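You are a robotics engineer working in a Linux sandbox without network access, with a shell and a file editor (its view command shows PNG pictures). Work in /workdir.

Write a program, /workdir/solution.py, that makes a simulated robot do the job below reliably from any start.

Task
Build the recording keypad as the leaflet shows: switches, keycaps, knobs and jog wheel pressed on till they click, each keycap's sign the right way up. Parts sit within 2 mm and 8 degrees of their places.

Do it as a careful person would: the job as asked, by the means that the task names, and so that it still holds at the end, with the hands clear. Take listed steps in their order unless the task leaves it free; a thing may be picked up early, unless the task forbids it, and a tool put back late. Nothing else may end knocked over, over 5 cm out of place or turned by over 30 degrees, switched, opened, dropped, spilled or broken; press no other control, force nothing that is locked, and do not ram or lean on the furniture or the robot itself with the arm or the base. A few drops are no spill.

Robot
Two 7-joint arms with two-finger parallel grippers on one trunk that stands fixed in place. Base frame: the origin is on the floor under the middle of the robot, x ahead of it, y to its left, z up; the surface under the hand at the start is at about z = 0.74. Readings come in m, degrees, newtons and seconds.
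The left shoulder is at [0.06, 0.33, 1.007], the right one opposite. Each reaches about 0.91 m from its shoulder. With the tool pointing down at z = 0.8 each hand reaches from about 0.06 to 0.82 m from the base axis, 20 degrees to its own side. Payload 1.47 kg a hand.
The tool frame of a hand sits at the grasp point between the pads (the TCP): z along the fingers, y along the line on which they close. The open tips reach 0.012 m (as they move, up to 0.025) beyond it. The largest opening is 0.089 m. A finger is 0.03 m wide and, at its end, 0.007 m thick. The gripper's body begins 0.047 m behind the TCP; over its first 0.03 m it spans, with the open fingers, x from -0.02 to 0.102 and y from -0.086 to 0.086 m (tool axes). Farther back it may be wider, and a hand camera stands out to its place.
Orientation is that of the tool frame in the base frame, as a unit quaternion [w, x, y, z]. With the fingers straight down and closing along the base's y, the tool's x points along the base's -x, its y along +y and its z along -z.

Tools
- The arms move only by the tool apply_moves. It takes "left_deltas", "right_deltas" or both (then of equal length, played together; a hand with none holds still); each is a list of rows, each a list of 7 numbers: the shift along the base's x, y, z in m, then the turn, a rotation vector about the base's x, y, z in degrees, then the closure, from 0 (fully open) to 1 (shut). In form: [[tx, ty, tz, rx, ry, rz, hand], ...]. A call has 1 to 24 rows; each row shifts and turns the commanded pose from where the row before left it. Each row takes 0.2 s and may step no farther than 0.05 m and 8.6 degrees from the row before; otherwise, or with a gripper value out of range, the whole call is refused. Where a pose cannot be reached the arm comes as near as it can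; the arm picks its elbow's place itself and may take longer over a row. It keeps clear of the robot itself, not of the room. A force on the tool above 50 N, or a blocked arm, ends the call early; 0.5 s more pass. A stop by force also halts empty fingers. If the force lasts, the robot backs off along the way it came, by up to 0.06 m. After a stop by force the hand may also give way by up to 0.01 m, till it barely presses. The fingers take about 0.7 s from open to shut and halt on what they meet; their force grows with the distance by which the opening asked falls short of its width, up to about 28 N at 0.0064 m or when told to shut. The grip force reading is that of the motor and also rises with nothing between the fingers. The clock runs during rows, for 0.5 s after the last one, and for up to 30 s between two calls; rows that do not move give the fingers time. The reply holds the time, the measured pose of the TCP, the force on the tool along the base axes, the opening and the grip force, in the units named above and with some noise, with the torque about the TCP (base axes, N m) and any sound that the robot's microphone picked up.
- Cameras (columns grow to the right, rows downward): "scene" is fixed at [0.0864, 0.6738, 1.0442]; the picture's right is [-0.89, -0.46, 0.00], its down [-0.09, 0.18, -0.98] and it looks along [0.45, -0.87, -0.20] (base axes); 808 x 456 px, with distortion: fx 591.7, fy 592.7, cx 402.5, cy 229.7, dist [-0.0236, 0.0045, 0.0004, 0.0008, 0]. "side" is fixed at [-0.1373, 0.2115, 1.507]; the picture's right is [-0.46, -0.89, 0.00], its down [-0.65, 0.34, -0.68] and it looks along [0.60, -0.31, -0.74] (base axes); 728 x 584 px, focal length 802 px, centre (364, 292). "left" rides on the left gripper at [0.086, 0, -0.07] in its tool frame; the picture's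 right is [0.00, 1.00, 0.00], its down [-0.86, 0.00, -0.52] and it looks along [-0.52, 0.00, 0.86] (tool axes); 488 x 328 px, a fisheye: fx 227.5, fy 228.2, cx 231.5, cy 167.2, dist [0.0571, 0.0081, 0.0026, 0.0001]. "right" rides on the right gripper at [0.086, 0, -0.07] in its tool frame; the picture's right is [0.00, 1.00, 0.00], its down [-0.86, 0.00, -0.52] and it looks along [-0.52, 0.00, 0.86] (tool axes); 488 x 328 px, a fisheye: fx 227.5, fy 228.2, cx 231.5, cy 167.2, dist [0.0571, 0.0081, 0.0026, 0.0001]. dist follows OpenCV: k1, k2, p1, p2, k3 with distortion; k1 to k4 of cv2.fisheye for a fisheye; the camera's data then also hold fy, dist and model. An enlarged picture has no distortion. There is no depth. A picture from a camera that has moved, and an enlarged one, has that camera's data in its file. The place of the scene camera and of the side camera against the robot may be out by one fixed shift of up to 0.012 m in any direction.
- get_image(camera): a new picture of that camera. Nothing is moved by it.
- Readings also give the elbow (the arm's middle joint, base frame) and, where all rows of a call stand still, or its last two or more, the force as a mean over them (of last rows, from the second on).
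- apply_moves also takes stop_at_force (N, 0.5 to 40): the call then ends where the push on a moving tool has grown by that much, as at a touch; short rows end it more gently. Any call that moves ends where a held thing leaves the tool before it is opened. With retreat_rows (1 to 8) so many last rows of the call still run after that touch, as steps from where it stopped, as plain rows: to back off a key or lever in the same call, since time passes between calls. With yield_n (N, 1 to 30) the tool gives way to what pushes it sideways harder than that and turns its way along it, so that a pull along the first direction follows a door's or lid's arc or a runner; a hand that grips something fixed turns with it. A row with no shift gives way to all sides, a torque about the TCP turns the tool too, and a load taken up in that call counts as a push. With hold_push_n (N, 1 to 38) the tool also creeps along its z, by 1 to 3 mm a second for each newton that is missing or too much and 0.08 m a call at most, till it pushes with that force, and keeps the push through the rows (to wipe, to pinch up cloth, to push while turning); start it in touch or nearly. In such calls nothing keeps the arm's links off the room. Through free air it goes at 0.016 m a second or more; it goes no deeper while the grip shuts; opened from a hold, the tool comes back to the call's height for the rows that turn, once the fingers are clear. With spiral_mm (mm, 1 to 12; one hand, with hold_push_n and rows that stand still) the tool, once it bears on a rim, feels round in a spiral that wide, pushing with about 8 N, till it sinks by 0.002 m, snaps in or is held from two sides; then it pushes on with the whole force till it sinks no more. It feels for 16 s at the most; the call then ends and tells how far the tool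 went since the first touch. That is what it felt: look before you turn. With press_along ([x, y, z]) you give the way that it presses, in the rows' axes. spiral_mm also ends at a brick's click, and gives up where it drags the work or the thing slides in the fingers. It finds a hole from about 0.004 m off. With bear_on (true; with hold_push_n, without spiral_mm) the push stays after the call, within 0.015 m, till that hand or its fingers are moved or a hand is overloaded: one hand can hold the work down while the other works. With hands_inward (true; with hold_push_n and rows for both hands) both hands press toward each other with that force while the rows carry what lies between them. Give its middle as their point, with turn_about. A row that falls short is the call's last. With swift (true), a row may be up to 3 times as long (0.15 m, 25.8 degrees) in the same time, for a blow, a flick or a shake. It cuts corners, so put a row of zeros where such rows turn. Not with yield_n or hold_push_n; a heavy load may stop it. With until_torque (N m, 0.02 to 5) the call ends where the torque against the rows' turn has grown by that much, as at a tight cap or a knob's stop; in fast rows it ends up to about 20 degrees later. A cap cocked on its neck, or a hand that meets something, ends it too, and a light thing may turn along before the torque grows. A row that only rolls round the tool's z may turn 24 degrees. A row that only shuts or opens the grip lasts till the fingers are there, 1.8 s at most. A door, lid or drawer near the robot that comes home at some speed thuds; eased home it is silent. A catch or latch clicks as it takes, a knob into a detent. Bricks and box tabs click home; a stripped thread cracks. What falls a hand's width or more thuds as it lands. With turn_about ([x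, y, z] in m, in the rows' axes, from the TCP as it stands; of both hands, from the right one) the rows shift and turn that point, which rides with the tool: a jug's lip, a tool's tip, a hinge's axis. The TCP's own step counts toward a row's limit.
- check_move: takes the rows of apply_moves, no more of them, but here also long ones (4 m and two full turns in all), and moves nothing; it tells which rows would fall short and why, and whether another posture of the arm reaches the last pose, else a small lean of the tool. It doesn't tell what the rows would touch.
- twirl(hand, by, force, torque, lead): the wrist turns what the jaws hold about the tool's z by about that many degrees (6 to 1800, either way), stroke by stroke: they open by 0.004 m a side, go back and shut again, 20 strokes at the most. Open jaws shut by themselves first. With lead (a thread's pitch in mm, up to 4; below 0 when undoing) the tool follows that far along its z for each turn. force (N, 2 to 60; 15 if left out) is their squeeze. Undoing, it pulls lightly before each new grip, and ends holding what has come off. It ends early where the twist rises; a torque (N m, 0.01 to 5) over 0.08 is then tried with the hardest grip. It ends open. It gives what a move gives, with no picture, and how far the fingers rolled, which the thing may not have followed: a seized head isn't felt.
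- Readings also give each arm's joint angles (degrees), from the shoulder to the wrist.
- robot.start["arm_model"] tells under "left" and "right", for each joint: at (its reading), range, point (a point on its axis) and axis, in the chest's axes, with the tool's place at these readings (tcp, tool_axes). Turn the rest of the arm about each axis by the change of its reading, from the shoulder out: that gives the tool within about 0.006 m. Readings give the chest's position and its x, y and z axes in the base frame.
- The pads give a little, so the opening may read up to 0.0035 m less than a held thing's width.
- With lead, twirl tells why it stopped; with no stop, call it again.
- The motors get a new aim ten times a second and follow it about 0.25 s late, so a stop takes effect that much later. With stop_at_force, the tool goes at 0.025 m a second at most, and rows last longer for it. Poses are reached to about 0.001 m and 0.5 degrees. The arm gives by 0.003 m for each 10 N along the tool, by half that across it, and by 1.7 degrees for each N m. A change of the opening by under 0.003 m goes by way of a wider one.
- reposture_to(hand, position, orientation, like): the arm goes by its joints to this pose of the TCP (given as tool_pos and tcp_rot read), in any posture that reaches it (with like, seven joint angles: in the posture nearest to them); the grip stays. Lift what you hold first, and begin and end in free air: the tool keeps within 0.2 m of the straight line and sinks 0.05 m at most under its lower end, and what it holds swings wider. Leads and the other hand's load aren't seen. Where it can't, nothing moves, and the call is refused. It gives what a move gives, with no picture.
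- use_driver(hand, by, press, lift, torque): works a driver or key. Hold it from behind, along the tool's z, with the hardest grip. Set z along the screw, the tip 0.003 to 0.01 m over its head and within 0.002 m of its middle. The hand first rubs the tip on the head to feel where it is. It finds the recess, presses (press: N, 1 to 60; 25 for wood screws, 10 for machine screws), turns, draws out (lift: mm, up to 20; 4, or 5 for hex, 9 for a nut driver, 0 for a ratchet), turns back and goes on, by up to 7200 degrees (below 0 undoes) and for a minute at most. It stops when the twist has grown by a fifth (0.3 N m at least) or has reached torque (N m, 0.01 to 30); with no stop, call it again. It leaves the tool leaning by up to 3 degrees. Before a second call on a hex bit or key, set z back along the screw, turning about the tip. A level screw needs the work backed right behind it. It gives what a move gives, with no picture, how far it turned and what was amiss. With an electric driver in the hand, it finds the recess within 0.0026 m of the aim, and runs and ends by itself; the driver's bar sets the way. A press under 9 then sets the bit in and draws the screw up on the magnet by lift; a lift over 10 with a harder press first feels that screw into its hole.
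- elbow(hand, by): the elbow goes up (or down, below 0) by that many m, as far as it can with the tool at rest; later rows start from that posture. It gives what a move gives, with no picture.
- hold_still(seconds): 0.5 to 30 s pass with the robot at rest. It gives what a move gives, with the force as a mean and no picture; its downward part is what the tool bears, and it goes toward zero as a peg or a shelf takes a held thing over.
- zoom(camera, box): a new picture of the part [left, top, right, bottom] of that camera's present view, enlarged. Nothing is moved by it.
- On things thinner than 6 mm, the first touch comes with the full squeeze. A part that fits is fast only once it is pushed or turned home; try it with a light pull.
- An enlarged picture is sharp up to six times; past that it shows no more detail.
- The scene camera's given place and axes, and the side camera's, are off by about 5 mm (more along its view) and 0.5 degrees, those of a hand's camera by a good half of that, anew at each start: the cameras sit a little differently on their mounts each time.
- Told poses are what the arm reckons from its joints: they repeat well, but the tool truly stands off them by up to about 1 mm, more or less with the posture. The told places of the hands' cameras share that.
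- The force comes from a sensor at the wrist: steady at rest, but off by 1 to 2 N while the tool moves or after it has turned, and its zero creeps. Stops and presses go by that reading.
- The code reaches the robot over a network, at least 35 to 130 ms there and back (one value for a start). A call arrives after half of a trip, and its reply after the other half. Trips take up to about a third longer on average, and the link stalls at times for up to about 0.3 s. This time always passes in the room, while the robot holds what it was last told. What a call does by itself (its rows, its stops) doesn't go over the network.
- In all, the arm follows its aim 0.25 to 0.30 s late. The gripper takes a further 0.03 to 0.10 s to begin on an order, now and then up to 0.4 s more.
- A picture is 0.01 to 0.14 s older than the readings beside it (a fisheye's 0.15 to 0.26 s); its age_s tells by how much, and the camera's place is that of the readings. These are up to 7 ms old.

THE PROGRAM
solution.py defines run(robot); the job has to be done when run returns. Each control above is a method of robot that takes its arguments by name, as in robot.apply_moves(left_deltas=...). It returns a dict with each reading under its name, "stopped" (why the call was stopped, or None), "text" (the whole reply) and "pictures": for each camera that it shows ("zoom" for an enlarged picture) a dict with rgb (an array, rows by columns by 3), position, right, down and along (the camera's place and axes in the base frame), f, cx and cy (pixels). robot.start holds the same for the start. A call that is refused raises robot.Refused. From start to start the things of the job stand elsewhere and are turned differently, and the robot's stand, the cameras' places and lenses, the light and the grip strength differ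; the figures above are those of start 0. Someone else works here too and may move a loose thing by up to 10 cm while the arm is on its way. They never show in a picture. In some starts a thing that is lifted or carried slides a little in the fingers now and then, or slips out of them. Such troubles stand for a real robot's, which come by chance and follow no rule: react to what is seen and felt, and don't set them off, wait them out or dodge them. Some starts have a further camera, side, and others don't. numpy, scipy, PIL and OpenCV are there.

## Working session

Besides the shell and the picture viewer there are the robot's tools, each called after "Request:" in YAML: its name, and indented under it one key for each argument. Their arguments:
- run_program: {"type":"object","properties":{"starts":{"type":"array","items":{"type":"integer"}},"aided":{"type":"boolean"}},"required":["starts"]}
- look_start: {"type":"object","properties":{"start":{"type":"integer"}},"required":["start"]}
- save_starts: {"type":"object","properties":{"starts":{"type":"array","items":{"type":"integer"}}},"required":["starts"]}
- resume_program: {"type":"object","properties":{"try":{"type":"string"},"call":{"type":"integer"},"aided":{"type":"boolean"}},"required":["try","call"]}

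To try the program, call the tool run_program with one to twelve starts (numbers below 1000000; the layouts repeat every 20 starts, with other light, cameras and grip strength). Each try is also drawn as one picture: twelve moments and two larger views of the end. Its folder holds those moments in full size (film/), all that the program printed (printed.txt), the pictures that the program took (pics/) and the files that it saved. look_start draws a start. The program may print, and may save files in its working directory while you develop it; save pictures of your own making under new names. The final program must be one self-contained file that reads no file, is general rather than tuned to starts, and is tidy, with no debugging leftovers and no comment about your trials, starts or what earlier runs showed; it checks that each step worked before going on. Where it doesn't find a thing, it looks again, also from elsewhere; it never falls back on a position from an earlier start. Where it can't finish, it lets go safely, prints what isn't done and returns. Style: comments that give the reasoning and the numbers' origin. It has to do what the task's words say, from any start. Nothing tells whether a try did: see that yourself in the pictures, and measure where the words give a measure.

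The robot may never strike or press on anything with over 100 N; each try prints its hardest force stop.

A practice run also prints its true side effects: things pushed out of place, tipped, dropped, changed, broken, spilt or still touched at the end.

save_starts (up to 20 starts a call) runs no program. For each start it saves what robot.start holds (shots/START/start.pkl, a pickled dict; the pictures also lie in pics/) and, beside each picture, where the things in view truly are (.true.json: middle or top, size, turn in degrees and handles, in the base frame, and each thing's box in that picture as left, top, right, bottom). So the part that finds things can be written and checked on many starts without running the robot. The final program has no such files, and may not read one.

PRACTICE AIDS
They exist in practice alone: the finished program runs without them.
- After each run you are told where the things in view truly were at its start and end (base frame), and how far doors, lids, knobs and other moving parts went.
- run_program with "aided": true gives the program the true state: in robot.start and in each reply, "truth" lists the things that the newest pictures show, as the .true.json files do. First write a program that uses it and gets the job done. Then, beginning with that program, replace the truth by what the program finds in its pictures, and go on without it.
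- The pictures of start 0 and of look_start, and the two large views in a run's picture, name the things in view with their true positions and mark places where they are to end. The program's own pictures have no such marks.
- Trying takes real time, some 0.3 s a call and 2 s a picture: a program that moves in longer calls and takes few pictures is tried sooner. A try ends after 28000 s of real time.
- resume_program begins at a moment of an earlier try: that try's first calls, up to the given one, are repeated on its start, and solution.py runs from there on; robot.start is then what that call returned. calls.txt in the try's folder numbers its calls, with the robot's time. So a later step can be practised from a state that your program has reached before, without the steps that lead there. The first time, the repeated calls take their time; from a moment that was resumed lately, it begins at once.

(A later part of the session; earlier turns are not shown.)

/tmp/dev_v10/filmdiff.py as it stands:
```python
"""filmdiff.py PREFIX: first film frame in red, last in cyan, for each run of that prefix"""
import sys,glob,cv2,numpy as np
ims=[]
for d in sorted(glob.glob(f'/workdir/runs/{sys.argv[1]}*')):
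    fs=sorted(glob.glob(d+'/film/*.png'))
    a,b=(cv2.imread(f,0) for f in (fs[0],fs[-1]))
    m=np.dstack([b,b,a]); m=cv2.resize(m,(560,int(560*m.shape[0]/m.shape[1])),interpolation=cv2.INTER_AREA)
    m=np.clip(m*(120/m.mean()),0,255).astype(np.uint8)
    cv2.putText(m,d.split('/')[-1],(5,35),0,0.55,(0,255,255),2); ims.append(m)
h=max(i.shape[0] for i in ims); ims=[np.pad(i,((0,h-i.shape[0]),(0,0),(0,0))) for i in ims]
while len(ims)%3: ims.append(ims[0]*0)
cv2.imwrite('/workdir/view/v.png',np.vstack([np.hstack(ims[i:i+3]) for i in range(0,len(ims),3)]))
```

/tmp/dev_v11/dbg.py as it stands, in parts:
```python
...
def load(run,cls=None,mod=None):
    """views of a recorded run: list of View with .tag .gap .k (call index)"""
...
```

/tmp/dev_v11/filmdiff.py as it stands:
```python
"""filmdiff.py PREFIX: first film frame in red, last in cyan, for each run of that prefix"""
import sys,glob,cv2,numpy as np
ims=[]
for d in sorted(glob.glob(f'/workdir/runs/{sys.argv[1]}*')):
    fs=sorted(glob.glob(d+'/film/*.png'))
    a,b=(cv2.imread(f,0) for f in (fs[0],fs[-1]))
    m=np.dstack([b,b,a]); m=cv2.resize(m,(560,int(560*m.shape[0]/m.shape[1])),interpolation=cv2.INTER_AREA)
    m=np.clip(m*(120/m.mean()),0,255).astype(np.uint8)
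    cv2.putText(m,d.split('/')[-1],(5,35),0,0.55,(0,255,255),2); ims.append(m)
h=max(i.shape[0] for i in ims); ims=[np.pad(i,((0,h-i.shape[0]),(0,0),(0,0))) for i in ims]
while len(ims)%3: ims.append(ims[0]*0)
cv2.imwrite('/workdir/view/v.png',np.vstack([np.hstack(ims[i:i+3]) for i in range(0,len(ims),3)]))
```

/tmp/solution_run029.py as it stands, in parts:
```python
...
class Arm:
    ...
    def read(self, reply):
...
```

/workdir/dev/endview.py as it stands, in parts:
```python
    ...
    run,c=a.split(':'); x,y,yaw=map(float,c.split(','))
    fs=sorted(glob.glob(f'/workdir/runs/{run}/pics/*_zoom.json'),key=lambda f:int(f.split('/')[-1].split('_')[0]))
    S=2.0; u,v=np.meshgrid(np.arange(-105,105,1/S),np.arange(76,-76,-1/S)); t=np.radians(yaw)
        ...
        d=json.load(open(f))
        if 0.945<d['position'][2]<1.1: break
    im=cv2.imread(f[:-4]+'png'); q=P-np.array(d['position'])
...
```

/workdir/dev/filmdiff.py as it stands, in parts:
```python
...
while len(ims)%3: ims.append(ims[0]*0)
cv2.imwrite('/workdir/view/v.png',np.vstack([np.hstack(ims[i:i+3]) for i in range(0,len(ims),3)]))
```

Request:
run_program:
  starts: [620,700,721,744,765,786,807,828,849,870,893,916]

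```text
start 620: the program ran to its end; ended at 751 s after 476 calls; force stops 0; side effects: none; picture: runs/029_start620/film.png
truly, at the start (base frame, m): keypad case middle [0.326, -0.034, 0.757], turned -179.0 degrees; key switch middle [0.26, 0.135, 0.749], turned 103.0 degrees; key switch middle [0.303, 0.083, 0.749], turned -5.0 degrees; key switch middle [0.369, 0.069, 0.749], turned -148.0 degrees; key switch middle [0.387, 0.115, 0.754], turned -90.0 degrees; key switch middle [0.544, 0.171, 0.749], turned 171.0 degrees; key switch middle [0.437, 0.175, 0.754], turned -90.0 degrees; key switch middle [0.437, 0.145, 0.754], turned -90.0 degrees; key switch middle [0.534, 0.024, 0.749], turned -116.0 degrees; blue keycap middle [0.503, -0.183, 0.745], turned -66.0 degrees; black keycap middle [0.465, -0.396, 0.745], turned 80.0 degrees; green keycap middle [0.545, -0.304, 0.745], turned -117.0 degrees; red keycap middle [0.464, -0.09, 0.745], turned 11.0 degrees; orange keycap middle [0.431, -0.324, 0.745], turned 29.0 degrees; purple keycap middle [0.337, -0.149, 0.745], turned -179.0 degrees; yellow keycap middle [0.494, -0.231, 0.745], turned -94.0 degrees
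truly, at the end (base frame, m): keypad case middle [0.325, -0.034, 0.757], turned -179.0 degrees; key switch middle [0.372, -0.032, 0.763], turned 91.0 degrees; key switch middle [0.347, -0.032, 0.763], turned 1.0 degrees; key switch middle [0.397, -0.031, 0.763], turned -89.0 degrees; key switch middle [0.321, 0.012, 0.763], turned -89.0 degrees; key switch middle [0.346, 0.013, 0.763], turned 91.0 degrees; key switch middle [0.371, 0.013, 0.763], turned -89.0 degrees; key switch middle [0.396, 0.014, 0.763], turned -179.0 degrees; key switch middle [0.322, -0.033, 0.763], turned -89.0 degrees; blue keycap middle [0.396, 0.014, 0.775], turned -179.0 degrees; black keycap middle [0.371, 0.013, 0.775], turned -179.0 degrees; green keycap middle [0.346, 0.013, 0.775], turned -179.0 degrees; red keycap middle [0.321, 0.012, 0.775], turned -179.0 degrees; orange keycap middle [0.397, -0.031, 0.775], turned -179.0 degrees; purple keycap middle [0.372, -0.032, 0.775], turned -179.0 degrees; yellow keycap middle [0.347, -0.032, 0.775], turned -179.0 degrees
yellow keycap: the yellow keycap is not where it was seen
All parts clicked and were seen home.

start 700: the program ran to its end; ended at 642 s after 451 calls; force stops 0; side effects: none; picture: runs/029_start700/film.png
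truly, at the start (base frame, m): keypad case middle [0.326, -0.034, 0.757], turned -179.0 degrees; key switch middle [0.26, 0.135, 0.749], turned 103.0 degrees; key switch middle [0.303, 0.083, 0.749], turned -5.0 degrees; key switch middle [0.369, 0.069, 0.749], turned -148.0 degrees; key switch middle [0.387, 0.115, 0.754], turned -90.0 degrees; key switch middle [0.544, 0.171, 0.749], turned 171.0 degrees; key switch middle [0.437, 0.175, 0.754], turned -90.0 degrees; key switch middle [0.437, 0.145, 0.754], turned -90.0 degrees; key switch middle [0.534, 0.024, 0.749], turned -116.0 degrees; blue keycap middle [0.503, -0.183, 0.745], turned -66.0 degrees; black keycap middle [0.465, -0.396, 0.745], turned 80.0 degrees; green keycap middle [0.545, -0.304, 0.745], turned -117.0 degrees; red keycap middle [0.464, -0.09, 0.745], turned 11.0 degrees; orange keycap middle [0.431, -0.324, 0.745], turned 29.0 degrees; purple keycap middle [0.337, -0.149, 0.745], turned -179.0 degrees; yellow keycap middle [0.494, -0.231, 0.745], turned -94.0 degrees
truly, at the end (base frame, m): keypad case middle [0.325, -0.034, 0.757], turned -179.0 degrees; key switch middle [0.372, -0.032, 0.763], turned 91.0 degrees; key switch middle [0.347, -0.033, 0.763], turned 1.0 degrees; key switch middle [0.397, -0.032, 0.763], turned -89.0 degrees; key switch middle [0.321, 0.012, 0.763], turned -89.0 degrees; key switch middle [0.346, 0.012, 0.763], turned 91.0 degrees; key switch middle [0.371, 0.013, 0.763], turned -89.0 degrees; key switch middle [0.396, 0.013, 0.763], turned -179.0 degrees; key switch middle [0.322, -0.033, 0.763], turned -88.0 degrees; blue keycap middle [0.396, 0.013, 0.775], turned -179.0 degrees; black keycap middle [0.371, 0.013, 0.775], turned -179.0 degrees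; green keycap middle [0.346, 0.012, 0.775], turned -179.0 degrees; red keycap middle [0.321, 0.012, 0.775], turned -180.0 degrees; orange keycap middle [0.397, -0.032, 0.775], turned -179.0 degrees; purple keycap middle [0.372, -0.032, 0.775], turned -179.0 degrees; yellow keycap middle [0.347, -0.033, 0.775], turned -179.0 degrees
All parts clicked and were seen home.

start 721: the program ran to its end; ended at 656 s after 439 calls; force stops 0; side effects: none; picture: runs/029_start721/film.png
truly, at the start (base frame, m): keypad case middle [0.515, 0.077, 0.757], turned 173.0 degrees; key switch middle [0.638, 0.327, 0.749], turned -140.0 degrees; key switch middle [0.407, 0.299, 0.749], turned -157.0 degrees; key switch middle [0.534, 0.291, 0.754], turned -88.0 degrees; key switch middle [0.417, 0.24, 0.749], turned 97.0 degrees; key switch middle [0.673, 0.315, 0.749], turned 97.0 degrees; key switch middle [0.582, 0.323, 0.754], turned -88.0 degrees; key switch middle [0.583, 0.293, 0.754], turned -88.0 degrees; key switch middle [0.717, 0.195, 0.749], turned 50.0 degrees; blue keycap middle [0.594, -0.124, 0.745], turned -101.0 degrees; black keycap middle [0.508, -0.155, 0.745], turned -66.0 degrees; green keycap middle [0.61, -0.053, 0.745], turned -120.0 degrees; red keycap middle [0.536, -0.092, 0.745], turned -114.0 degrees; orange keycap middle [0.564, -0.191, 0.745], turned -165.0 degrees; purple keycap middle [0.497, -0.05, 0.745], turned 39.0 degrees; yellow keycap middle [0.66, 0.116, 0.745], turned -165.0 degrees
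truly, at the end (base frame, m): keypad case middle [0.515, 0.077, 0.757], turned 173.0 degrees; key switch middle [0.543, 0.12, 0.763], turned 173.0 degrees; key switch middle [0.537, 0.075, 0.763], turned 174.0 degrees; key switch middle [0.562, 0.072, 0.763], turned -96.0 degrees; key switch middle [0.587, 0.069, 0.763], turned 83.0 degrees; key switch middle [0.592, 0.114, 0.763], turned 83.0 degrees; key switch middle [0.567, 0.117, 0.763], turned -97.0 degrees; key switch middle [0.512, 0.078, 0.763], turned 173.0 degrees; key switch middle [0.518, 0.123, 0.763], turned -7.0 degrees; blue keycap middle [0.592, 0.114, 0.775], turned 173.0 degrees; black keycap middle [0.567, 0.117, 0.775], turned 173.0 degrees; green keycap middle [0.543, 0.12, 0.775], turned 173.0 degrees; red keycap middle [0.518, 0.123, 0.775], turned 174.0 degrees; orange keycap middle [0.587, 0.069, 0.775], turned 173.0 degrees; purple keycap middle [0.562, 0.072, 0.775], turned 174.0 degrees; yellow keycap middle [0.537, 0.075, 0.775], turned 174.0 degrees
All parts clicked and were seen home.

start 744: the program ran to its end; ended at 765 s after 512 calls; force stops 0; side effects: none; picture: runs/029_start744/film.png
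truly, at the start (base frame, m): keypad case middle [0.551, 0.118, 0.757], turned -153.0 degrees; key switch middle [0.336, 0.275, 0.749], turned 105.0 degrees; key switch middle [0.327, 0.217, 0.749], turned 56.0 degrees; key switch middle [0.365, 0.314, 0.749], turned 75.0 degrees; key switch middle [0.365, 0.205, 0.749], turned -20.0 degrees; key switch middle [0.487, 0.355, 0.754], turned -90.0 degrees; key switch middle [0.373, 0.376, 0.749], turned 155.0 degrees; key switch middle [0.487, 0.295, 0.754], turned -90.0 degrees; key switch middle [0.487, 0.265, 0.754], turned -90.0 degrees; blue keycap middle [0.421, -0.036, 0.745], turned -29.0 degrees; black keycap middle [0.302, -0.037, 0.745], turned -29.0 degrees; green keycap middle [0.592, -0.019, 0.745], turned 88.0 degrees; red keycap middle [0.37, 0.018, 0.745], turned -137.0 degrees; orange keycap middle [0.424, -0.184, 0.745], turned -108.0 degrees; purple keycap middle [0.304, -0.105, 0.745], turned 91.0 degrees; yellow keycap middle [0.545, -0.071, 0.745], turned -89.0 degrees
truly, at the end (base frame, m): keypad case middle [0.551, 0.118, 0.757], turned -152.0 degrees; key switch middle [0.592, 0.141, 0.763], turned 116.0 degrees; key switch middle [0.57, 0.129, 0.763], turned 27.0 degrees; key switch middle [0.548, 0.118, 0.763], turned 27.0 degrees; key switch middle [0.571, 0.181, 0.763], turned 27.0 degrees; key switch middle [0.593, 0.192, 0.763], turned -153.0 degrees; key switch middle [0.614, 0.153, 0.763], turned 118.0 degrees; key switch middle [0.549, 0.169, 0.763], turned -152.0 degrees; key switch middle [0.527, 0.158, 0.763], turned -62.0 degrees; blue keycap middle [0.593, 0.192, 0.775], turned -152.0 degrees; black keycap middle [0.571, 0.181, 0.775], turned -152.0 degrees; green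 keycap middle [0.549, 0.169, 0.775], turned -153.0 degrees; red keycap middle [0.527, 0.158, 0.775], turned -153.0 degrees; orange keycap middle [0.614, 0.153, 0.775], turned -152.0 degrees; purple keycap middle [0.592, 0.141, 0.775], turned -152.0 degrees; yellow keycap middle [0.57, 0.129, 0.775], turned -152.0 degrees
white keycap: the fingers did not close on the white keycap
blue keycap: the part has slipped out of the fingers
All parts clicked and were seen home.

start 765: the program ran to its end; ended at 650 s after 449 calls; force stops 0; side effects: none; picture: runs/029_start765/film.png
truly, at the start (base frame, m): keypad case middle [0.52, 0.057, 0.757], turned -66.0 degrees; key switch middle [0.292, 0.216, 0.749], turned -174.0 degrees; key switch middle [0.332, 0.233, 0.749], turned 65.0 degrees; key switch middle [0.374, 0.241, 0.749], turned 134.0 degrees; key switch middle [0.437, 0.215, 0.754], turned -90.0 degrees; key switch middle [0.61, 0.245, 0.749], turned -82.0 degrees; key switch middle [0.487, 0.275, 0.754], turned -90.0 degrees; key switch middle [0.487, 0.245, 0.754], turned -90.0 degrees; key switch middle [0.487, 0.215, 0.754], turned -90.0 degrees; blue keycap middle [0.469, -0.182, 0.745], turned -73.0 degrees; black keycap middle [0.314, -0.206, 0.745], turned -50.0 degrees; green keycap middle [0.413, -0.091, 0.745], turned 174.0 degrees; red keycap middle [0.369, -0.024, 0.745], turned 27.0 degrees; orange keycap middle [0.395, -0.216, 0.745], turned 128.0 degrees; purple keycap middle [0.349, -0.151, 0.745], turned -65.0 degrees; yellow keycap middle [0.575, -0.087, 0.745], turned -89.0 degrees
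truly, at the end (base frame, m): keypad case middle [0.519, 0.057, 0.757], turned -65.0 degrees; key switch middle [0.519, 0.054, 0.763], turned 115.0 degrees; key switch middle [0.499, 0.099, 0.763], turned 25.0 degrees; key switch middle [0.488, 0.122, 0.763], turned 114.0 degrees; key switch middle [0.509, 0.077, 0.763], turned -155.0 degrees; key switch middle [0.447, 0.104, 0.763], turned -66.0 degrees; key switch middle [0.479, 0.035, 0.763], turned -155.0 degrees; key switch middle [0.468, 0.058, 0.763], turned -66.0 degrees; key switch middle [0.458, 0.081, 0.763], turned -65.0 degrees; blue keycap middle [0.447, 0.104, 0.775], turned -65.0 degrees; black keycap middle [0.458, 0.081, 0.775], turned -65.0 degrees; green keycap middle [0.468, 0.058, 0.775], turned -66.0 degrees; red keycap middle [0.479, 0.035, 0.775], turned -65.0 degrees; orange keycap middle [0.488, 0.122, 0.775], turned -66.0 degrees; purple keycap middle [0.499, 0.099, 0.775], turned -65.0 degrees; yellow keycap middle [0.509, 0.077, 0.775], turned -65.0 degrees
All parts clicked and were seen home.

start 786: the program ran to its end; ended at 652 s after 441 calls; force stops 0; side effects: none; picture: runs/029_start786/film.png
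truly, at the start (base frame, m): keypad case middle [0.409, -0.034, 0.757], turned -95.0 degrees; key switch middle [0.366, 0.138, 0.749], turned -86.0 degrees; key switch middle [0.487, 0.175, 0.754], turned -90.0 degrees; key switch middle [0.487, 0.145, 0.754], turned -90.0 degrees; key switch middle [0.424, 0.143, 0.749], turned 82.0 degrees; key switch middle [0.408, 0.217, 0.749], turned -4.0 degrees; key switch middle [0.537, 0.175, 0.754], turned -90.0 degrees; key switch middle [0.537, 0.145, 0.754], turned -90.0 degrees; key switch middle [0.635, 0.027, 0.749], turned 6.0 degrees; blue keycap middle [0.484, -0.169, 0.745], turned -109.0 degrees; black keycap middle [0.464, -0.345, 0.745], turned -54.0 degrees; green keycap middle [0.534, -0.277, 0.745], turned -90.0 degrees; red keycap middle [0.515, -0.071, 0.745], turned 12.0 degrees; orange keycap middle [0.575, -0.229, 0.745], turned 17.0 degrees; purple keycap middle [0.423, -0.28, 0.745], turned -24.0 degrees; yellow keycap middle [0.643, -0.069, 0.745], turned -158.0 degrees
truly, at the end (base frame, m): keypad case middle [0.408, -0.034, 0.757], turned -94.0 degrees; key switch middle [0.411, 0.012, 0.763], turned -94.0 degrees; key switch middle [0.409, -0.012, 0.763], turned -94.0 degrees; key switch middle [0.407, -0.037, 0.763], turned -95.0 degrees; key switch middle [0.412, 0.037, 0.763], turned 86.0 degrees; key switch middle [0.366, 0.016, 0.763], turned -4.0 degrees; key switch middle [0.362, -0.034, 0.763], turned -95.0 degrees; key switch middle [0.368, 0.041, 0.763], turned -95.0 degrees; key switch middle [0.364, -0.009, 0.763], turned -5.0 degrees; blue keycap middle [0.368, 0.041, 0.775], turned -94.0 degrees; black keycap middle [0.366, 0.016, 0.775], turned -94.0 degrees; green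 keycap middle [0.364, -0.009, 0.775], turned -95.0 degrees; red keycap middle [0.362, -0.034, 0.775], turned -94.0 degrees; orange keycap middle [0.412, 0.037, 0.775], turned -94.0 degrees; purple keycap middle [0.411, 0.012, 0.775], turned -95.0 degrees; yellow keycap middle [0.409, -0.012, 0.775], turned -95.0 degrees
All parts clicked and were seen home.

start 807: the program ran to its end; ended at 646 s after 436 calls; force stops 0; side effects: none; picture: runs/029_start807/film.png
truly, at the start (base frame, m): keypad case middle [0.327, -0.088, 0.757], turned -177.0 degrees; key switch middle [0.394, 0.248, 0.754], turned -93.0 degrees; key switch middle [0.392, 0.218, 0.754], turned -93.0 degrees; key switch middle [0.339, 0.163, 0.749], turned -8.0 degrees; key switch middle [0.335, 0.029, 0.749], turned -98.0 degrees; key switch middle [0.444, 0.245, 0.754], turned -93.0 degrees; key switch middle [0.442, 0.215, 0.754], turned -93.0 degrees; key switch middle [0.441, 0.185, 0.754], turned -93.0 degrees; key switch middle [0.44, 0.093, 0.749], turned -38.0 degrees; blue keycap middle [0.477, -0.264, 0.745], turned 144.0 degrees; black keycap middle [0.33, -0.296, 0.745], turned 111.0 degrees; green keycap middle [0.561, -0.221, 0.745], turned -29.0 degrees; red keycap middle [0.315, -0.189, 0.745], turned -96.0 degrees; orange keycap middle [0.52, -0.345, 0.745], turned -140.0 degrees; purple keycap middle [0.411, -0.263, 0.745], turned -13.0 degrees; yellow keycap middle [0.488, -0.195, 0.745], turned -82.0 degrees
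truly, at the end (base frame, m): keypad case middle [0.325, -0.088, 0.757], turned -177.0 degrees; key switch middle [0.32, -0.042, 0.763], turned -87.0 degrees; key switch middle [0.345, -0.041, 0.763], turned -177.0 degrees; key switch middle [0.347, -0.086, 0.763], turned 2.0 degrees; key switch middle [0.397, -0.084, 0.763], turned -87.0 degrees; key switch middle [0.322, -0.087, 0.763], turned -178.0 degrees; key switch middle [0.37, -0.04, 0.763], turned -177.0 degrees; key switch middle [0.395, -0.039, 0.763], turned -177.0 degrees; key switch middle [0.372, -0.085, 0.763], turned -87.0 degrees; blue keycap middle [0.395, -0.039, 0.775], turned -177.0 degrees; black keycap middle [0.37, -0.04, 0.775], turned -177.0 degrees; green keycap middle [0.345, -0.041, 0.775], turned -177.0 degrees; red keycap middle [0.32, -0.042, 0.775], turned -177.0 degrees; orange keycap middle [0.397, -0.084, 0.775], turned -177.0 degrees; purple keycap middle [0.372, -0.085, 0.775], turned -177.0 degrees; yellow keycap middle [0.347, -0.086, 0.775], turned -177.0 degrees
All parts clicked and were seen home.

start 828: the program ran to its end; ended at 753 s after 502 calls; force stops 0; side effects: none; picture: runs/029_start828/film.png
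truly, at the start (base frame, m): keypad case middle [0.462, 0.06, 0.757], turned -90.0 degrees; key switch middle [0.396, 0.294, 0.754], turned -95.0 degrees; key switch middle [0.271, 0.248, 0.749], turned 38.0 degrees; key switch middle [0.498, 0.272, 0.749], turned -38.0 degrees; key switch middle [0.289, 0.117, 0.749], turned -110.0 degrees; key switch middle [0.445, 0.336, 0.748], turned -81.0 degrees; key switch middle [0.443, 0.26, 0.754], turned -95.0 degrees; key switch middle [0.441, 0.23, 0.754], turned -95.0 degrees; key switch middle [0.439, 0.2, 0.754], turned -95.0 degrees; blue keycap middle [0.369, -0.169, 0.745], turned 73.0 degrees; black keycap middle [0.305, -0.227, 0.745], turned 91.0 degrees; green keycap middle [0.492, -0.224, 0.745], turned -86.0 degrees; red keycap middle [0.308, -0.047, 0.745], turned -145.0 degrees; orange keycap middle [0.337, -0.296, 0.745], turned -163.0 degrees; purple keycap middle [0.337, -0.124, 0.745], turned -148.0 degrees; yellow keycap middle [0.603, -0.039, 0.745], turned -62.0 degrees
truly, at the end (base frame, m): keypad case middle [0.462, 0.061, 0.757], turned -90.0 degrees; key switch middle [0.416, 0.108, 0.763], turned -90.0 degrees; key switch middle [0.461, 0.108, 0.763], turned 0.0 degrees; key switch middle [0.416, 0.083, 0.763], turned 0.0 degrees; key switch middle [0.461, 0.133, 0.763], turned 0.0 degrees; key switch middle [0.416, 0.058, 0.763], turned 90.0 degrees; key switch middle [0.416, 0.133, 0.763], turned -90.0 degrees; key switch middle [0.461, 0.058, 0.763], turned -91.0 degrees; key switch middle [0.461, 0.083, 0.763], turned -90.0 degrees; blue keycap middle [0.416, 0.133, 0.775], turned -90.0 degrees; black keycap middle [0.416, 0.108, 0.775], turned -90.0 degrees; green keycap middle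 [0.416, 0.083, 0.775], turned -89.0 degrees; red keycap middle [0.416, 0.058, 0.775], turned -90.0 degrees; orange keycap middle [0.461, 0.133, 0.775], turned -90.0 degrees; purple keycap middle [0.461, 0.108, 0.775], turned -90.0 degrees; yellow keycap middle [0.461, 0.083, 0.775], turned -90.0 degrees
switch: the fingers did not close on the switch
All parts clicked and were seen home.

start 849: the program ran to its end; ended at 889 s after 557 calls; force stops 0; side effects: none; picture: runs/029_start849/film.png
truly, at the start (base frame, m): keypad case middle [0.462, 0.16, 0.757], turned -90.0 degrees; key switch middle [0.307, 0.316, 0.749], turned -78.0 degrees; key switch middle [0.353, 0.378, 0.749], turned 34.0 degrees; key switch middle [0.263, 0.282, 0.749], turned -79.0 degrees; key switch middle [0.246, 0.244, 0.749], turned -40.0 degrees; key switch middle [0.513, 0.471, 0.749], turned -133.0 degrees; key switch middle [0.437, 0.375, 0.754], turned -90.0 degrees; key switch middle [0.437, 0.345, 0.754], turned -90.0 degrees; key switch middle [0.318, 0.257, 0.749], turned 134.0 degrees; blue keycap middle [0.391, -0.044, 0.745], turned -69.0 degrees; black keycap middle [0.355, -0.165, 0.745], turned 19.0 degrees; green keycap middle [0.49, -0.07, 0.745], turned 168.0 degrees; red keycap middle [0.322, 0.19, 0.745], turned 112.0 degrees; orange keycap middle [0.341, -0.103, 0.745], turned -12.0 degrees; purple keycap middle [0.247, 0.012, 0.745], turned 60.0 degrees; yellow keycap middle [0.511, -0.026, 0.745], turned 99.0 degrees
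truly, at the end (base frame, m): keypad case middle [0.461, 0.16, 0.757], turned -90.0 degrees; key switch middle [0.46, 0.157, 0.763], turned -89.0 degrees; key switch middle [0.415, 0.157, 0.763], turned -180.0 degrees; key switch middle [0.46, 0.182, 0.763], turned -89.0 degrees; key switch middle [0.415, 0.232, 0.763], turned -89.0 degrees; key switch middle [0.415, 0.207, 0.763], turned -180.0 degrees; key switch middle [0.415, 0.182, 0.763], turned -89.0 degrees; key switch middle [0.46, 0.232, 0.763], turned -90.0 degrees; key switch middle [0.46, 0.207, 0.763], turned 91.0 degrees; blue keycap middle [0.415, 0.232, 0.775], turned -89.0 degrees; black keycap middle [0.415, 0.207, 0.775], turned -90.0 degrees; green keycap middle [0.415, 0.182, 0.775], turned -89.0 degrees; red keycap middle [0.415, 0.157, 0.775], turned -89.0 degrees; orange keycap middle [0.46, 0.232, 0.775], turned -89.0 degrees; purple keycap middle [0.46, 0.207, 0.775], turned -90.0 degrees; yellow keycap middle [0.46, 0.182, 0.775], turned -90.0 degrees
switch: the fingers did not close on the switch
orange keycap: the arm fell short
All parts clicked and were seen home.

start 870: the program ran to its end; ended at 695 s after 475 calls; force stops 0; side effects: none; picture: runs/029_start870/film.png
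truly, at the start (base frame, m): keypad case middle [0.443, 0.08, 0.757], turned 2.0 degrees; key switch middle [0.53, 0.382, 0.749], turned -142.0 degrees; key switch middle [0.421, 0.301, 0.754], turned -106.0 degrees; key switch middle [0.332, 0.325, 0.749], turned -56.0 degrees; key switch middle [0.382, 0.181, 0.749], turned 118.0 degrees; key switch middle [0.478, 0.316, 0.754], turned -106.0 degrees; key switch middle [0.469, 0.287, 0.754], turned -106.0 degrees; key switch middle [0.461, 0.258, 0.754], turned -106.0 degrees; key switch middle [0.453, 0.229, 0.754], turned -106.0 degrees; blue keycap middle [0.432, -0.088, 0.745], turned -173.0 degrees; black keycap middle [0.398, -0.177, 0.745], turned -86.0 degrees; green keycap middle [0.52, -0.142, 0.745], turned -162.0 degrees; red keycap middle [0.443, -0.154, 0.745], turned 160.0 degrees; orange keycap middle [0.343, -0.161, 0.745], turned -177.0 degrees; purple keycap middle [0.298, -0.142, 0.745], turned 106.0 degrees; yellow keycap middle [0.573, 0.0, 0.745], turned 65.0 degrees
truly, at the end (base frame, m): keypad case middle [0.443, 0.08, 0.757], turned 1.0 degrees; key switch middle [0.421, 0.079, 0.763], turned -179.0 degrees; key switch middle [0.446, 0.079, 0.763], turned -178.0 degrees; key switch middle [0.396, 0.078, 0.763], turned -89.0 degrees; key switch middle [0.371, 0.077, 0.763], turned -179.0 degrees; key switch middle [0.447, 0.034, 0.763], turned -178.0 degrees; key switch middle [0.422, 0.034, 0.763], turned -179.0 degrees; key switch middle [0.398, 0.033, 0.763], turned -178.0 degrees; key switch middle [0.373, 0.032, 0.763], turned -178.0 degrees; blue keycap middle [0.373, 0.032, 0.775], turned 1.0 degrees; black keycap middle [0.398, 0.033, 0.775], turned 2.0 degrees; green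 keycap middle [0.422, 0.034, 0.775], turned 1.0 degrees; red keycap middle [0.447, 0.034, 0.775], turned 2.0 degrees; orange keycap middle [0.371, 0.077, 0.775], turned 1.0 degrees; purple keycap middle [0.396, 0.078, 0.775], turned 1.0 degrees; yellow keycap middle [0.421, 0.079, 0.775], turned 2.0 degrees
All parts clicked and were seen home.

start 893: the program ran to its end; ended at 657 s after 437 calls; force stops 0; side effects: none; picture: runs/029_start893/film.png
truly, at the start (base frame, m): keypad case middle [0.553, 0.124, 0.757], turned 175.0 degrees; key switch middle [0.371, 0.415, 0.749], turned 132.0 degrees; key switch middle [0.456, 0.382, 0.754], turned -91.0 degrees; key switch middle [0.408, 0.375, 0.749], turned -93.0 degrees; key switch middle [0.379, 0.246, 0.749], turned -6.0 degrees; key switch middle [0.507, 0.411, 0.754], turned -91.0 degrees; key switch middle [0.506, 0.381, 0.754], turned -91.0 degrees; key switch middle [0.402, 0.295, 0.749], turned -154.0 degrees; key switch middle [0.506, 0.321, 0.754], turned -91.0 degrees; blue keycap middle [0.419, 0.024, 0.745], turned -104.0 degrees; black keycap middle [0.433, -0.173, 0.745], turned 113.0 degrees; green keycap middle [0.6, -0.057, 0.745], turned 131.0 degrees; red keycap middle [0.386, 0.143, 0.745], turned 114.0 degrees; orange keycap middle [0.416, -0.118, 0.745], turned -69.0 degrees; purple keycap middle [0.359, 0.067, 0.745], turned -132.0 degrees; yellow keycap middle [0.539, -0.042, 0.745], turned -117.0 degrees
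truly, at the end (base frame, m): keypad case middle [0.553, 0.124, 0.757], turned 175.0 degrees; key switch middle [0.55, 0.125, 0.763], turned 85.0 degrees; key switch middle [0.629, 0.163, 0.763], turned -95.0 degrees; key switch middle [0.604, 0.165, 0.763], turned -95.0 degrees; key switch middle [0.625, 0.118, 0.763], turned -5.0 degrees; key switch middle [0.579, 0.168, 0.763], turned 175.0 degrees; key switch middle [0.554, 0.17, 0.763], turned -95.0 degrees; key switch middle [0.575, 0.123, 0.763], turned 175.0 degrees; key switch middle [0.6, 0.121, 0.763], turned -95.0 degrees; blue keycap middle [0.629, 0.163, 0.775], turned 176.0 degrees; black keycap middle [0.604, 0.165, 0.775], turned 176.0 degrees; green keycap middle [0.579, 0.168, 0.775], turned 175.0 degrees; red keycap middle [0.554, 0.17, 0.775], turned 175.0 degrees; orange keycap middle [0.625, 0.118, 0.775], turned 176.0 degrees; purple keycap middle [0.6, 0.121, 0.775], turned 175.0 degrees; yellow keycap middle [0.575, 0.123, 0.775], turned 175.0 degrees
All parts clicked and were seen home.

start 916: the program ran to its end; ended at 754 s after 492 calls; force stops 0; side effects: none; picture: runs/029_start916/film.png
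truly, at the start (base frame, m): keypad case middle [0.568, 0.111, 0.757], turned 5.0 degrees; key switch middle [0.459, 0.389, 0.749], turned -33.0 degrees; key switch middle [0.472, 0.297, 0.749], turned 32.0 degrees; key switch middle [0.403, 0.201, 0.749], turned -64.0 degrees; key switch middle [0.429, 0.268, 0.749], turned 88.0 degrees; key switch middle [0.501, 0.335, 0.749], turned -67.0 degrees; key switch middle [0.571, 0.39, 0.749], turned 10.0 degrees; key switch middle [0.636, 0.27, 0.754], turned -73.0 degrees; key switch middle [0.644, 0.241, 0.754], turned -73.0 degrees; blue keycap middle [0.5, -0.075, 0.745], turned -65.0 degrees; black keycap middle [0.423, -0.175, 0.745], turned -77.0 degrees; green keycap middle [0.741, -0.016, 0.745], turned -96.0 degrees; red keycap middle [0.401, 0.08, 0.745], turned -84.0 degrees; orange keycap middle [0.604, -0.128, 0.745], turned 119.0 degrees; purple keycap middle [0.549, -0.118, 0.745], turned -162.0 degrees; yellow keycap middle [0.722, -0.055, 0.745], turned 149.0 degrees
truly, at the end (base frame, m): keypad case middle [0.568, 0.111, 0.757], turned 5.0 degrees; key switch middle [0.5, 0.059, 0.763], turned -85.0 degrees; key switch middle [0.521, 0.106, 0.763], turned 5.0 degrees; key switch middle [0.496, 0.104, 0.763], turned 5.0 degrees; key switch middle [0.571, 0.11, 0.763], turned 95.0 degrees; key switch middle [0.546, 0.108, 0.763], turned -85.0 degrees; key switch middle [0.525, 0.061, 0.763], turned 5.0 degrees; key switch middle [0.575, 0.065, 0.763], turned -85.0 degrees; key switch middle [0.55, 0.063, 0.763], turned -175.0 degrees; blue keycap middle [0.5, 0.059, 0.775], turned 5.0 degrees; black keycap middle [0.525, 0.061, 0.775], turned 4.0 degrees; green keycap middle [0.55, 0.063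, 0.775], turned 5.0 degrees; red keycap middle [0.575, 0.065, 0.775], turned 5.0 degrees; orange keycap middle [0.496, 0.104, 0.775], turned 5.0 degrees; purple keycap middle [0.521, 0.106, 0.775], turned 4.0 degrees; yellow keycap middle [0.546, 0.108, 0.775], turned 6.0 degrees
All parts clicked and were seen home.
```

```bash
cd /workdir; cmp solution.py /tmp/solution_run029.py && echo same; timeout 300 python3 dev/endview.py 029_start620:325,-34,-179 029_start700:325,-34,-179 029_start721:515,77,173 029_start744:551,118,-152 029_start765:519,57,-65 029_start786:408,-34,-94 029_start807:325,-88,-177 029_start828:462,61,-90 029_start849:461,160,-90 029_start870:443,80,1 029_start893:553,124,175 029_start916:568,111,5; cp view/v.png view/end029.png; timeout 200 python3 dev/filmdiff.py 029; cp view/v.png view/diff029.png
```

```text
same
```

View /workdir/view/end029.png

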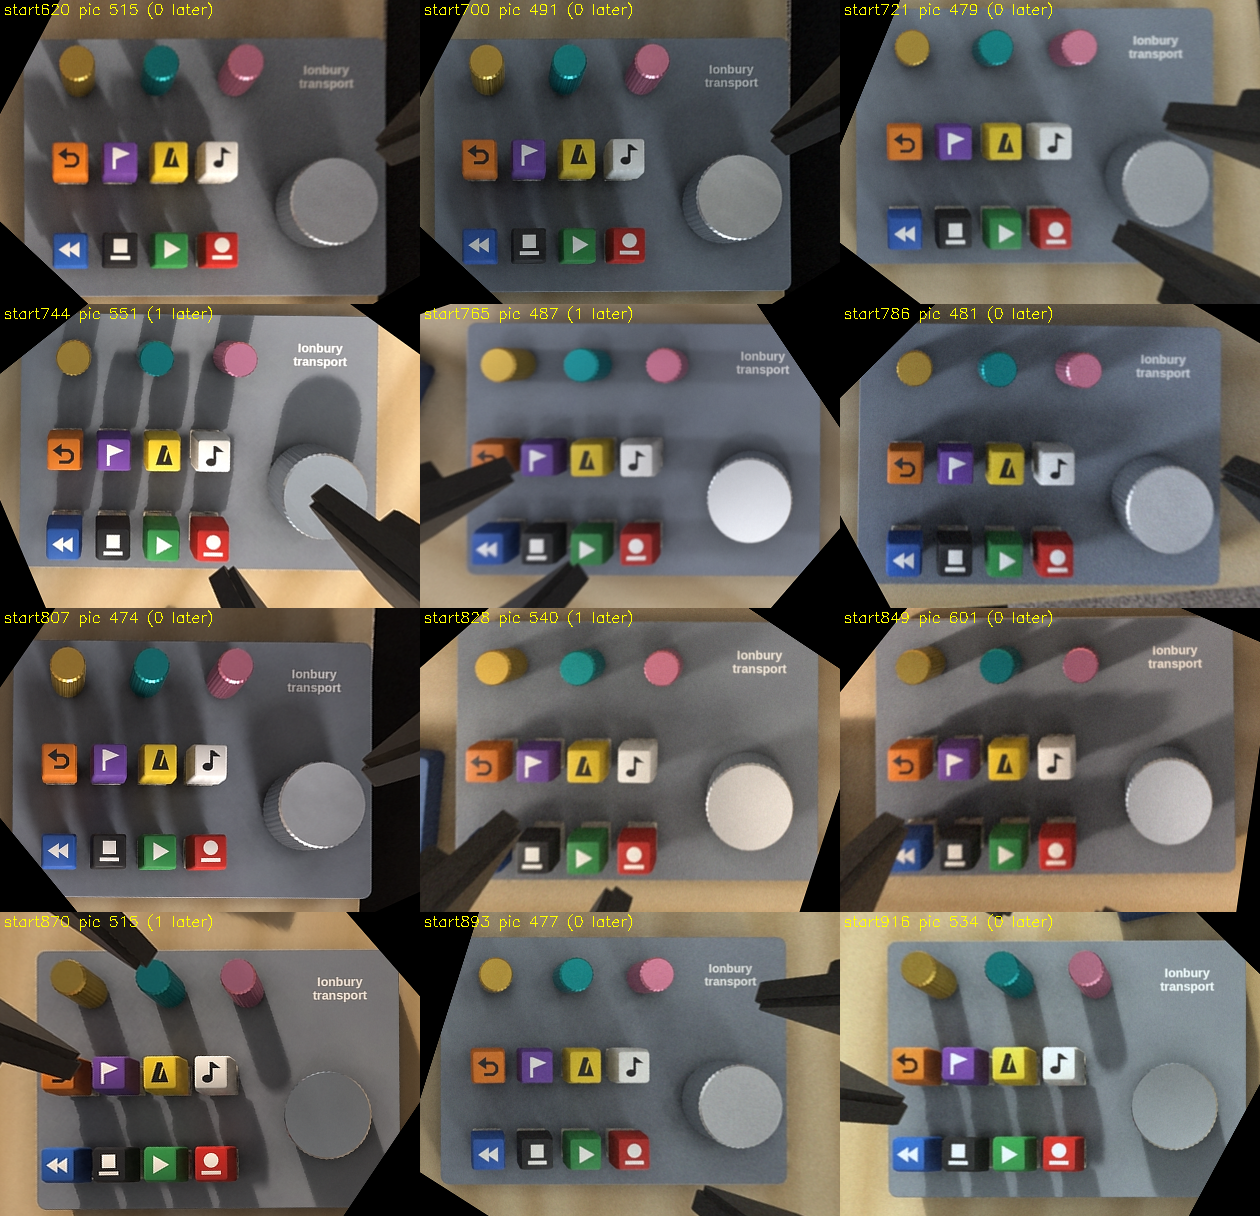

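View /workdir/view/diff029.png

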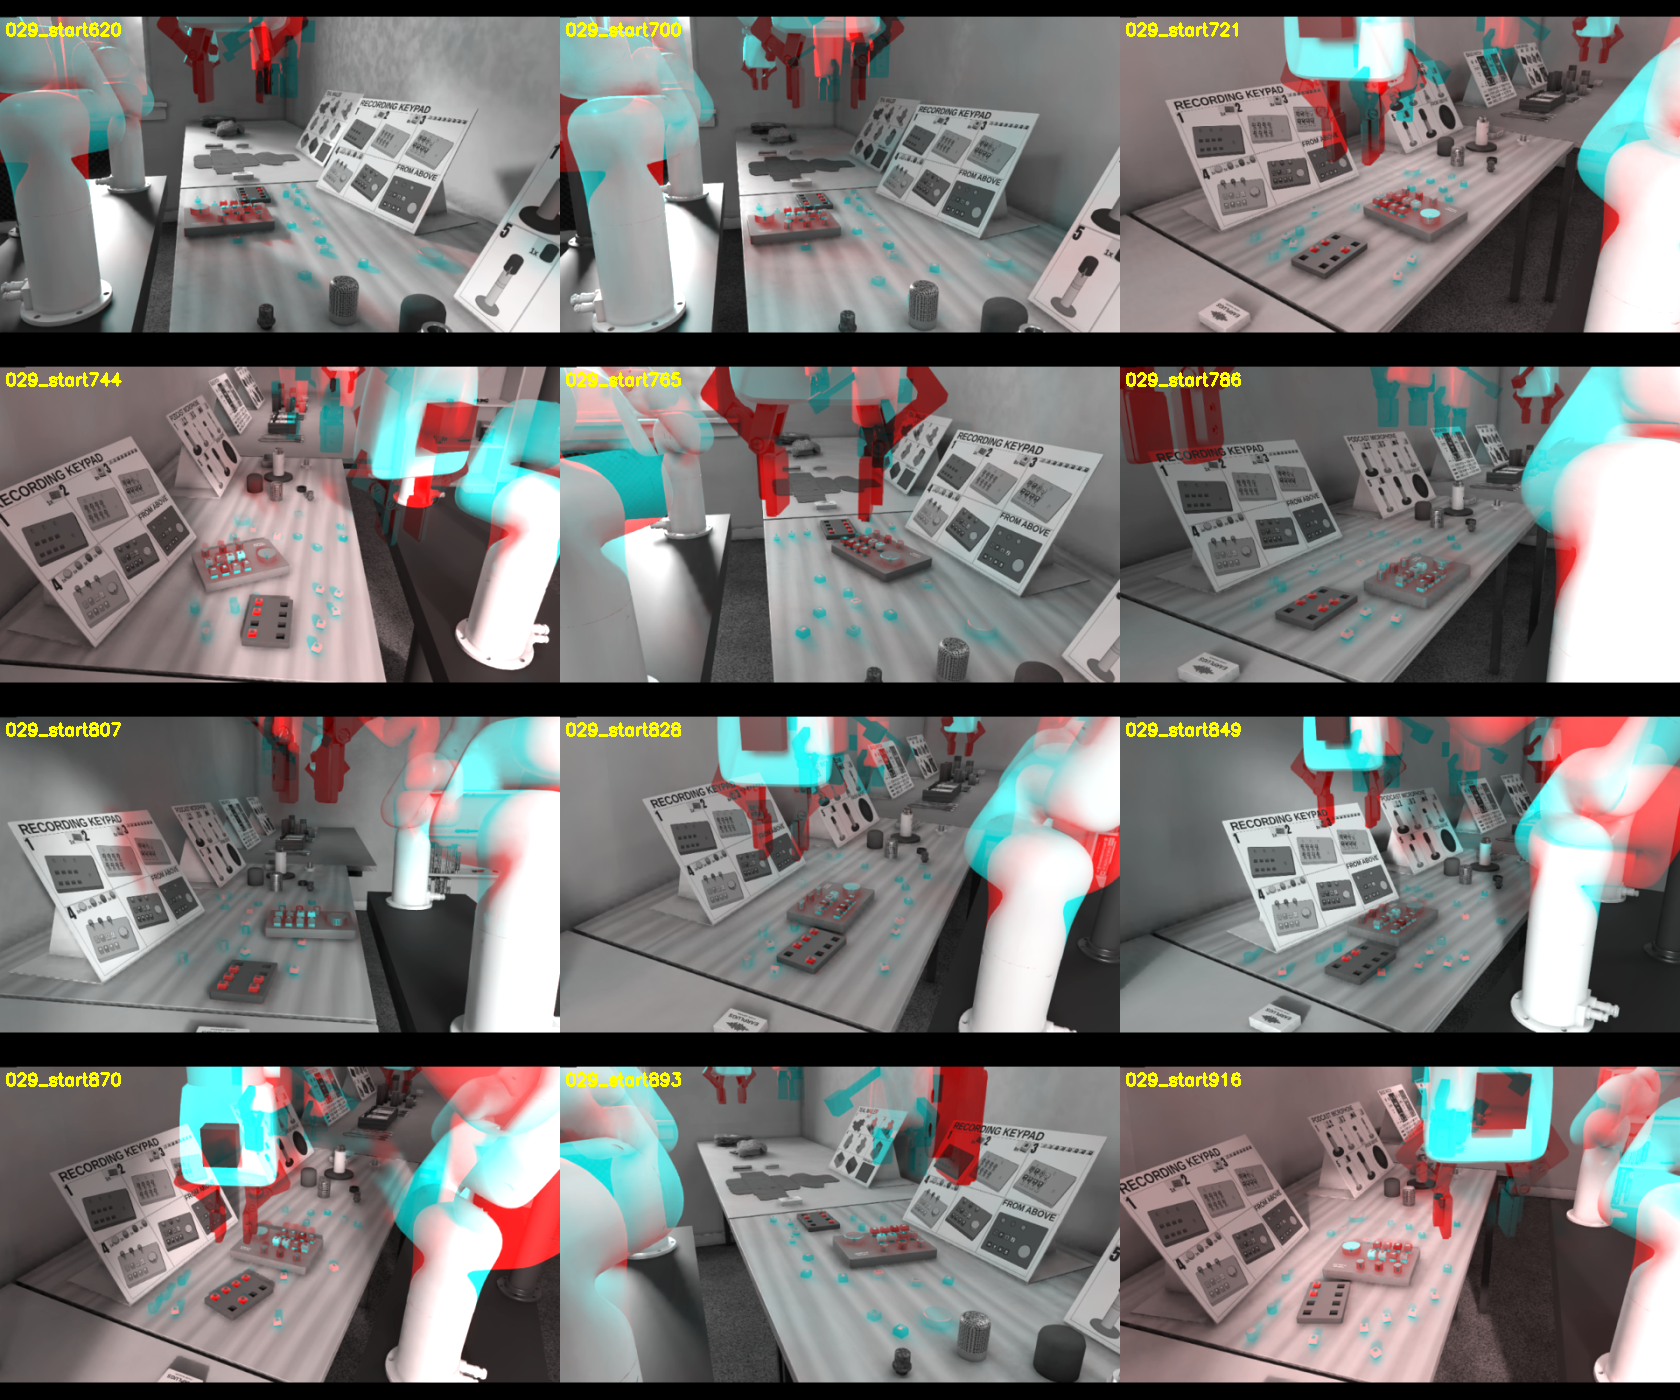

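```bash
cd /workdir; cat > /tmp/before.py <<'E'
import sys,json,glob,cv2,numpy as np
rows=[]
for a in sys.argv[1:]:
    run,n=a.split(':')
    fs=sorted(glob.glob(f'/workdir/runs/{run}/pics/*_zoom.json'),key=lambda f:int(f.split('/')[-1].split('_')[0])); p=[(f,json.load(open(f))) for f in fs]
    high=[d['position'][2]>1.1 for _,d in p]; groups=[]; i=0
    while i<len(p):
        if len(high[i:i+12])==12 and all(high[i:i+12]): groups.append(i); i+=12
        else: i+=1
    g=groups[int(n)]; t=[]
    for f,d in p[g-3:g]+p[g+12:g+14]:
        im=cv2.imread(f[:-4]+'png'); s=220/max(im.shape[:2]); im=cv2.resize(im,None,fx=s,fy=s); o=np.zeros((220,220,3),np.uint8); o[:im.shape[0],:im.shape[1]]=im
        cv2.putText(o,f.split('/')[-1][:3]+' '+str(np.round(np.array(d['position'])*1e3).astype(int)),(3,14),0,0.45,(0,255,255),1); t.append(o)
    rows.append(np.hstack(t)); print(run,len(groups),'surveys')
cv2.imwrite('/workdir/view/v.png',np.vstack(rows))
E
timeout 100 python3 /tmp/before.py 029_start620:1 029_start849:2
```

```text
029_start620 2 surveys
029_start849 3 surveys
```

View /workdir/view/v.png

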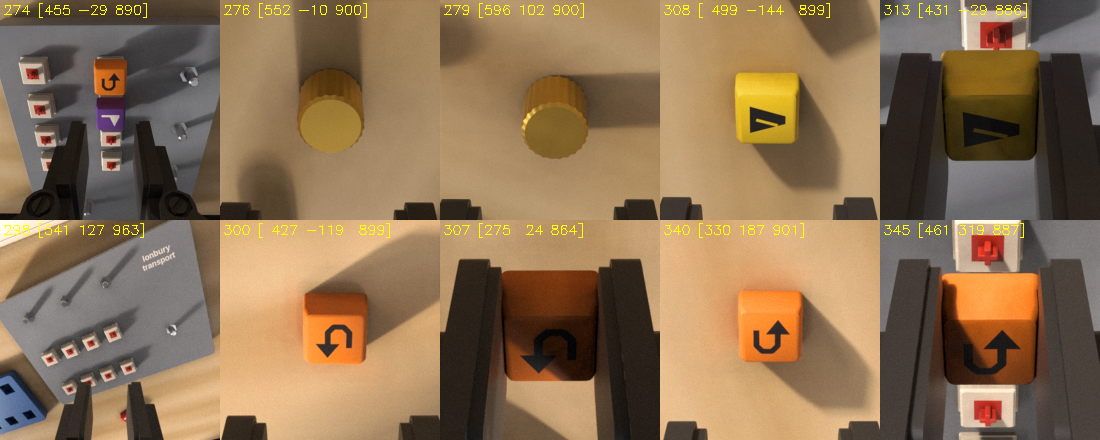

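```bash
cd /workdir && cmp solution.py /tmp/solution_run029.py && echo identical; timeout 60 python3 -c "import ast;ast.parse(open('/workdir/solution.py').read());print('parses')"; wc -l solution.py; grep -nE "^\s*(import|from) " solution.py; grep -nE "\bopen\(|imread|imwrite|pickle|truth|np\.load|np\.save" solution.py || echo "no file access or truth use"
```

```text
identical
parses
1777 solution.py
10:import contextlib
11:import itertools
13:import cv2
14:import numpy as np
15:from scipy import ndimage
16:from scipy.optimize import least_squares
17:from scipy.spatial import ConvexHull
18:from scipy.spatial.transform import Rotation
no file access or truth use
```

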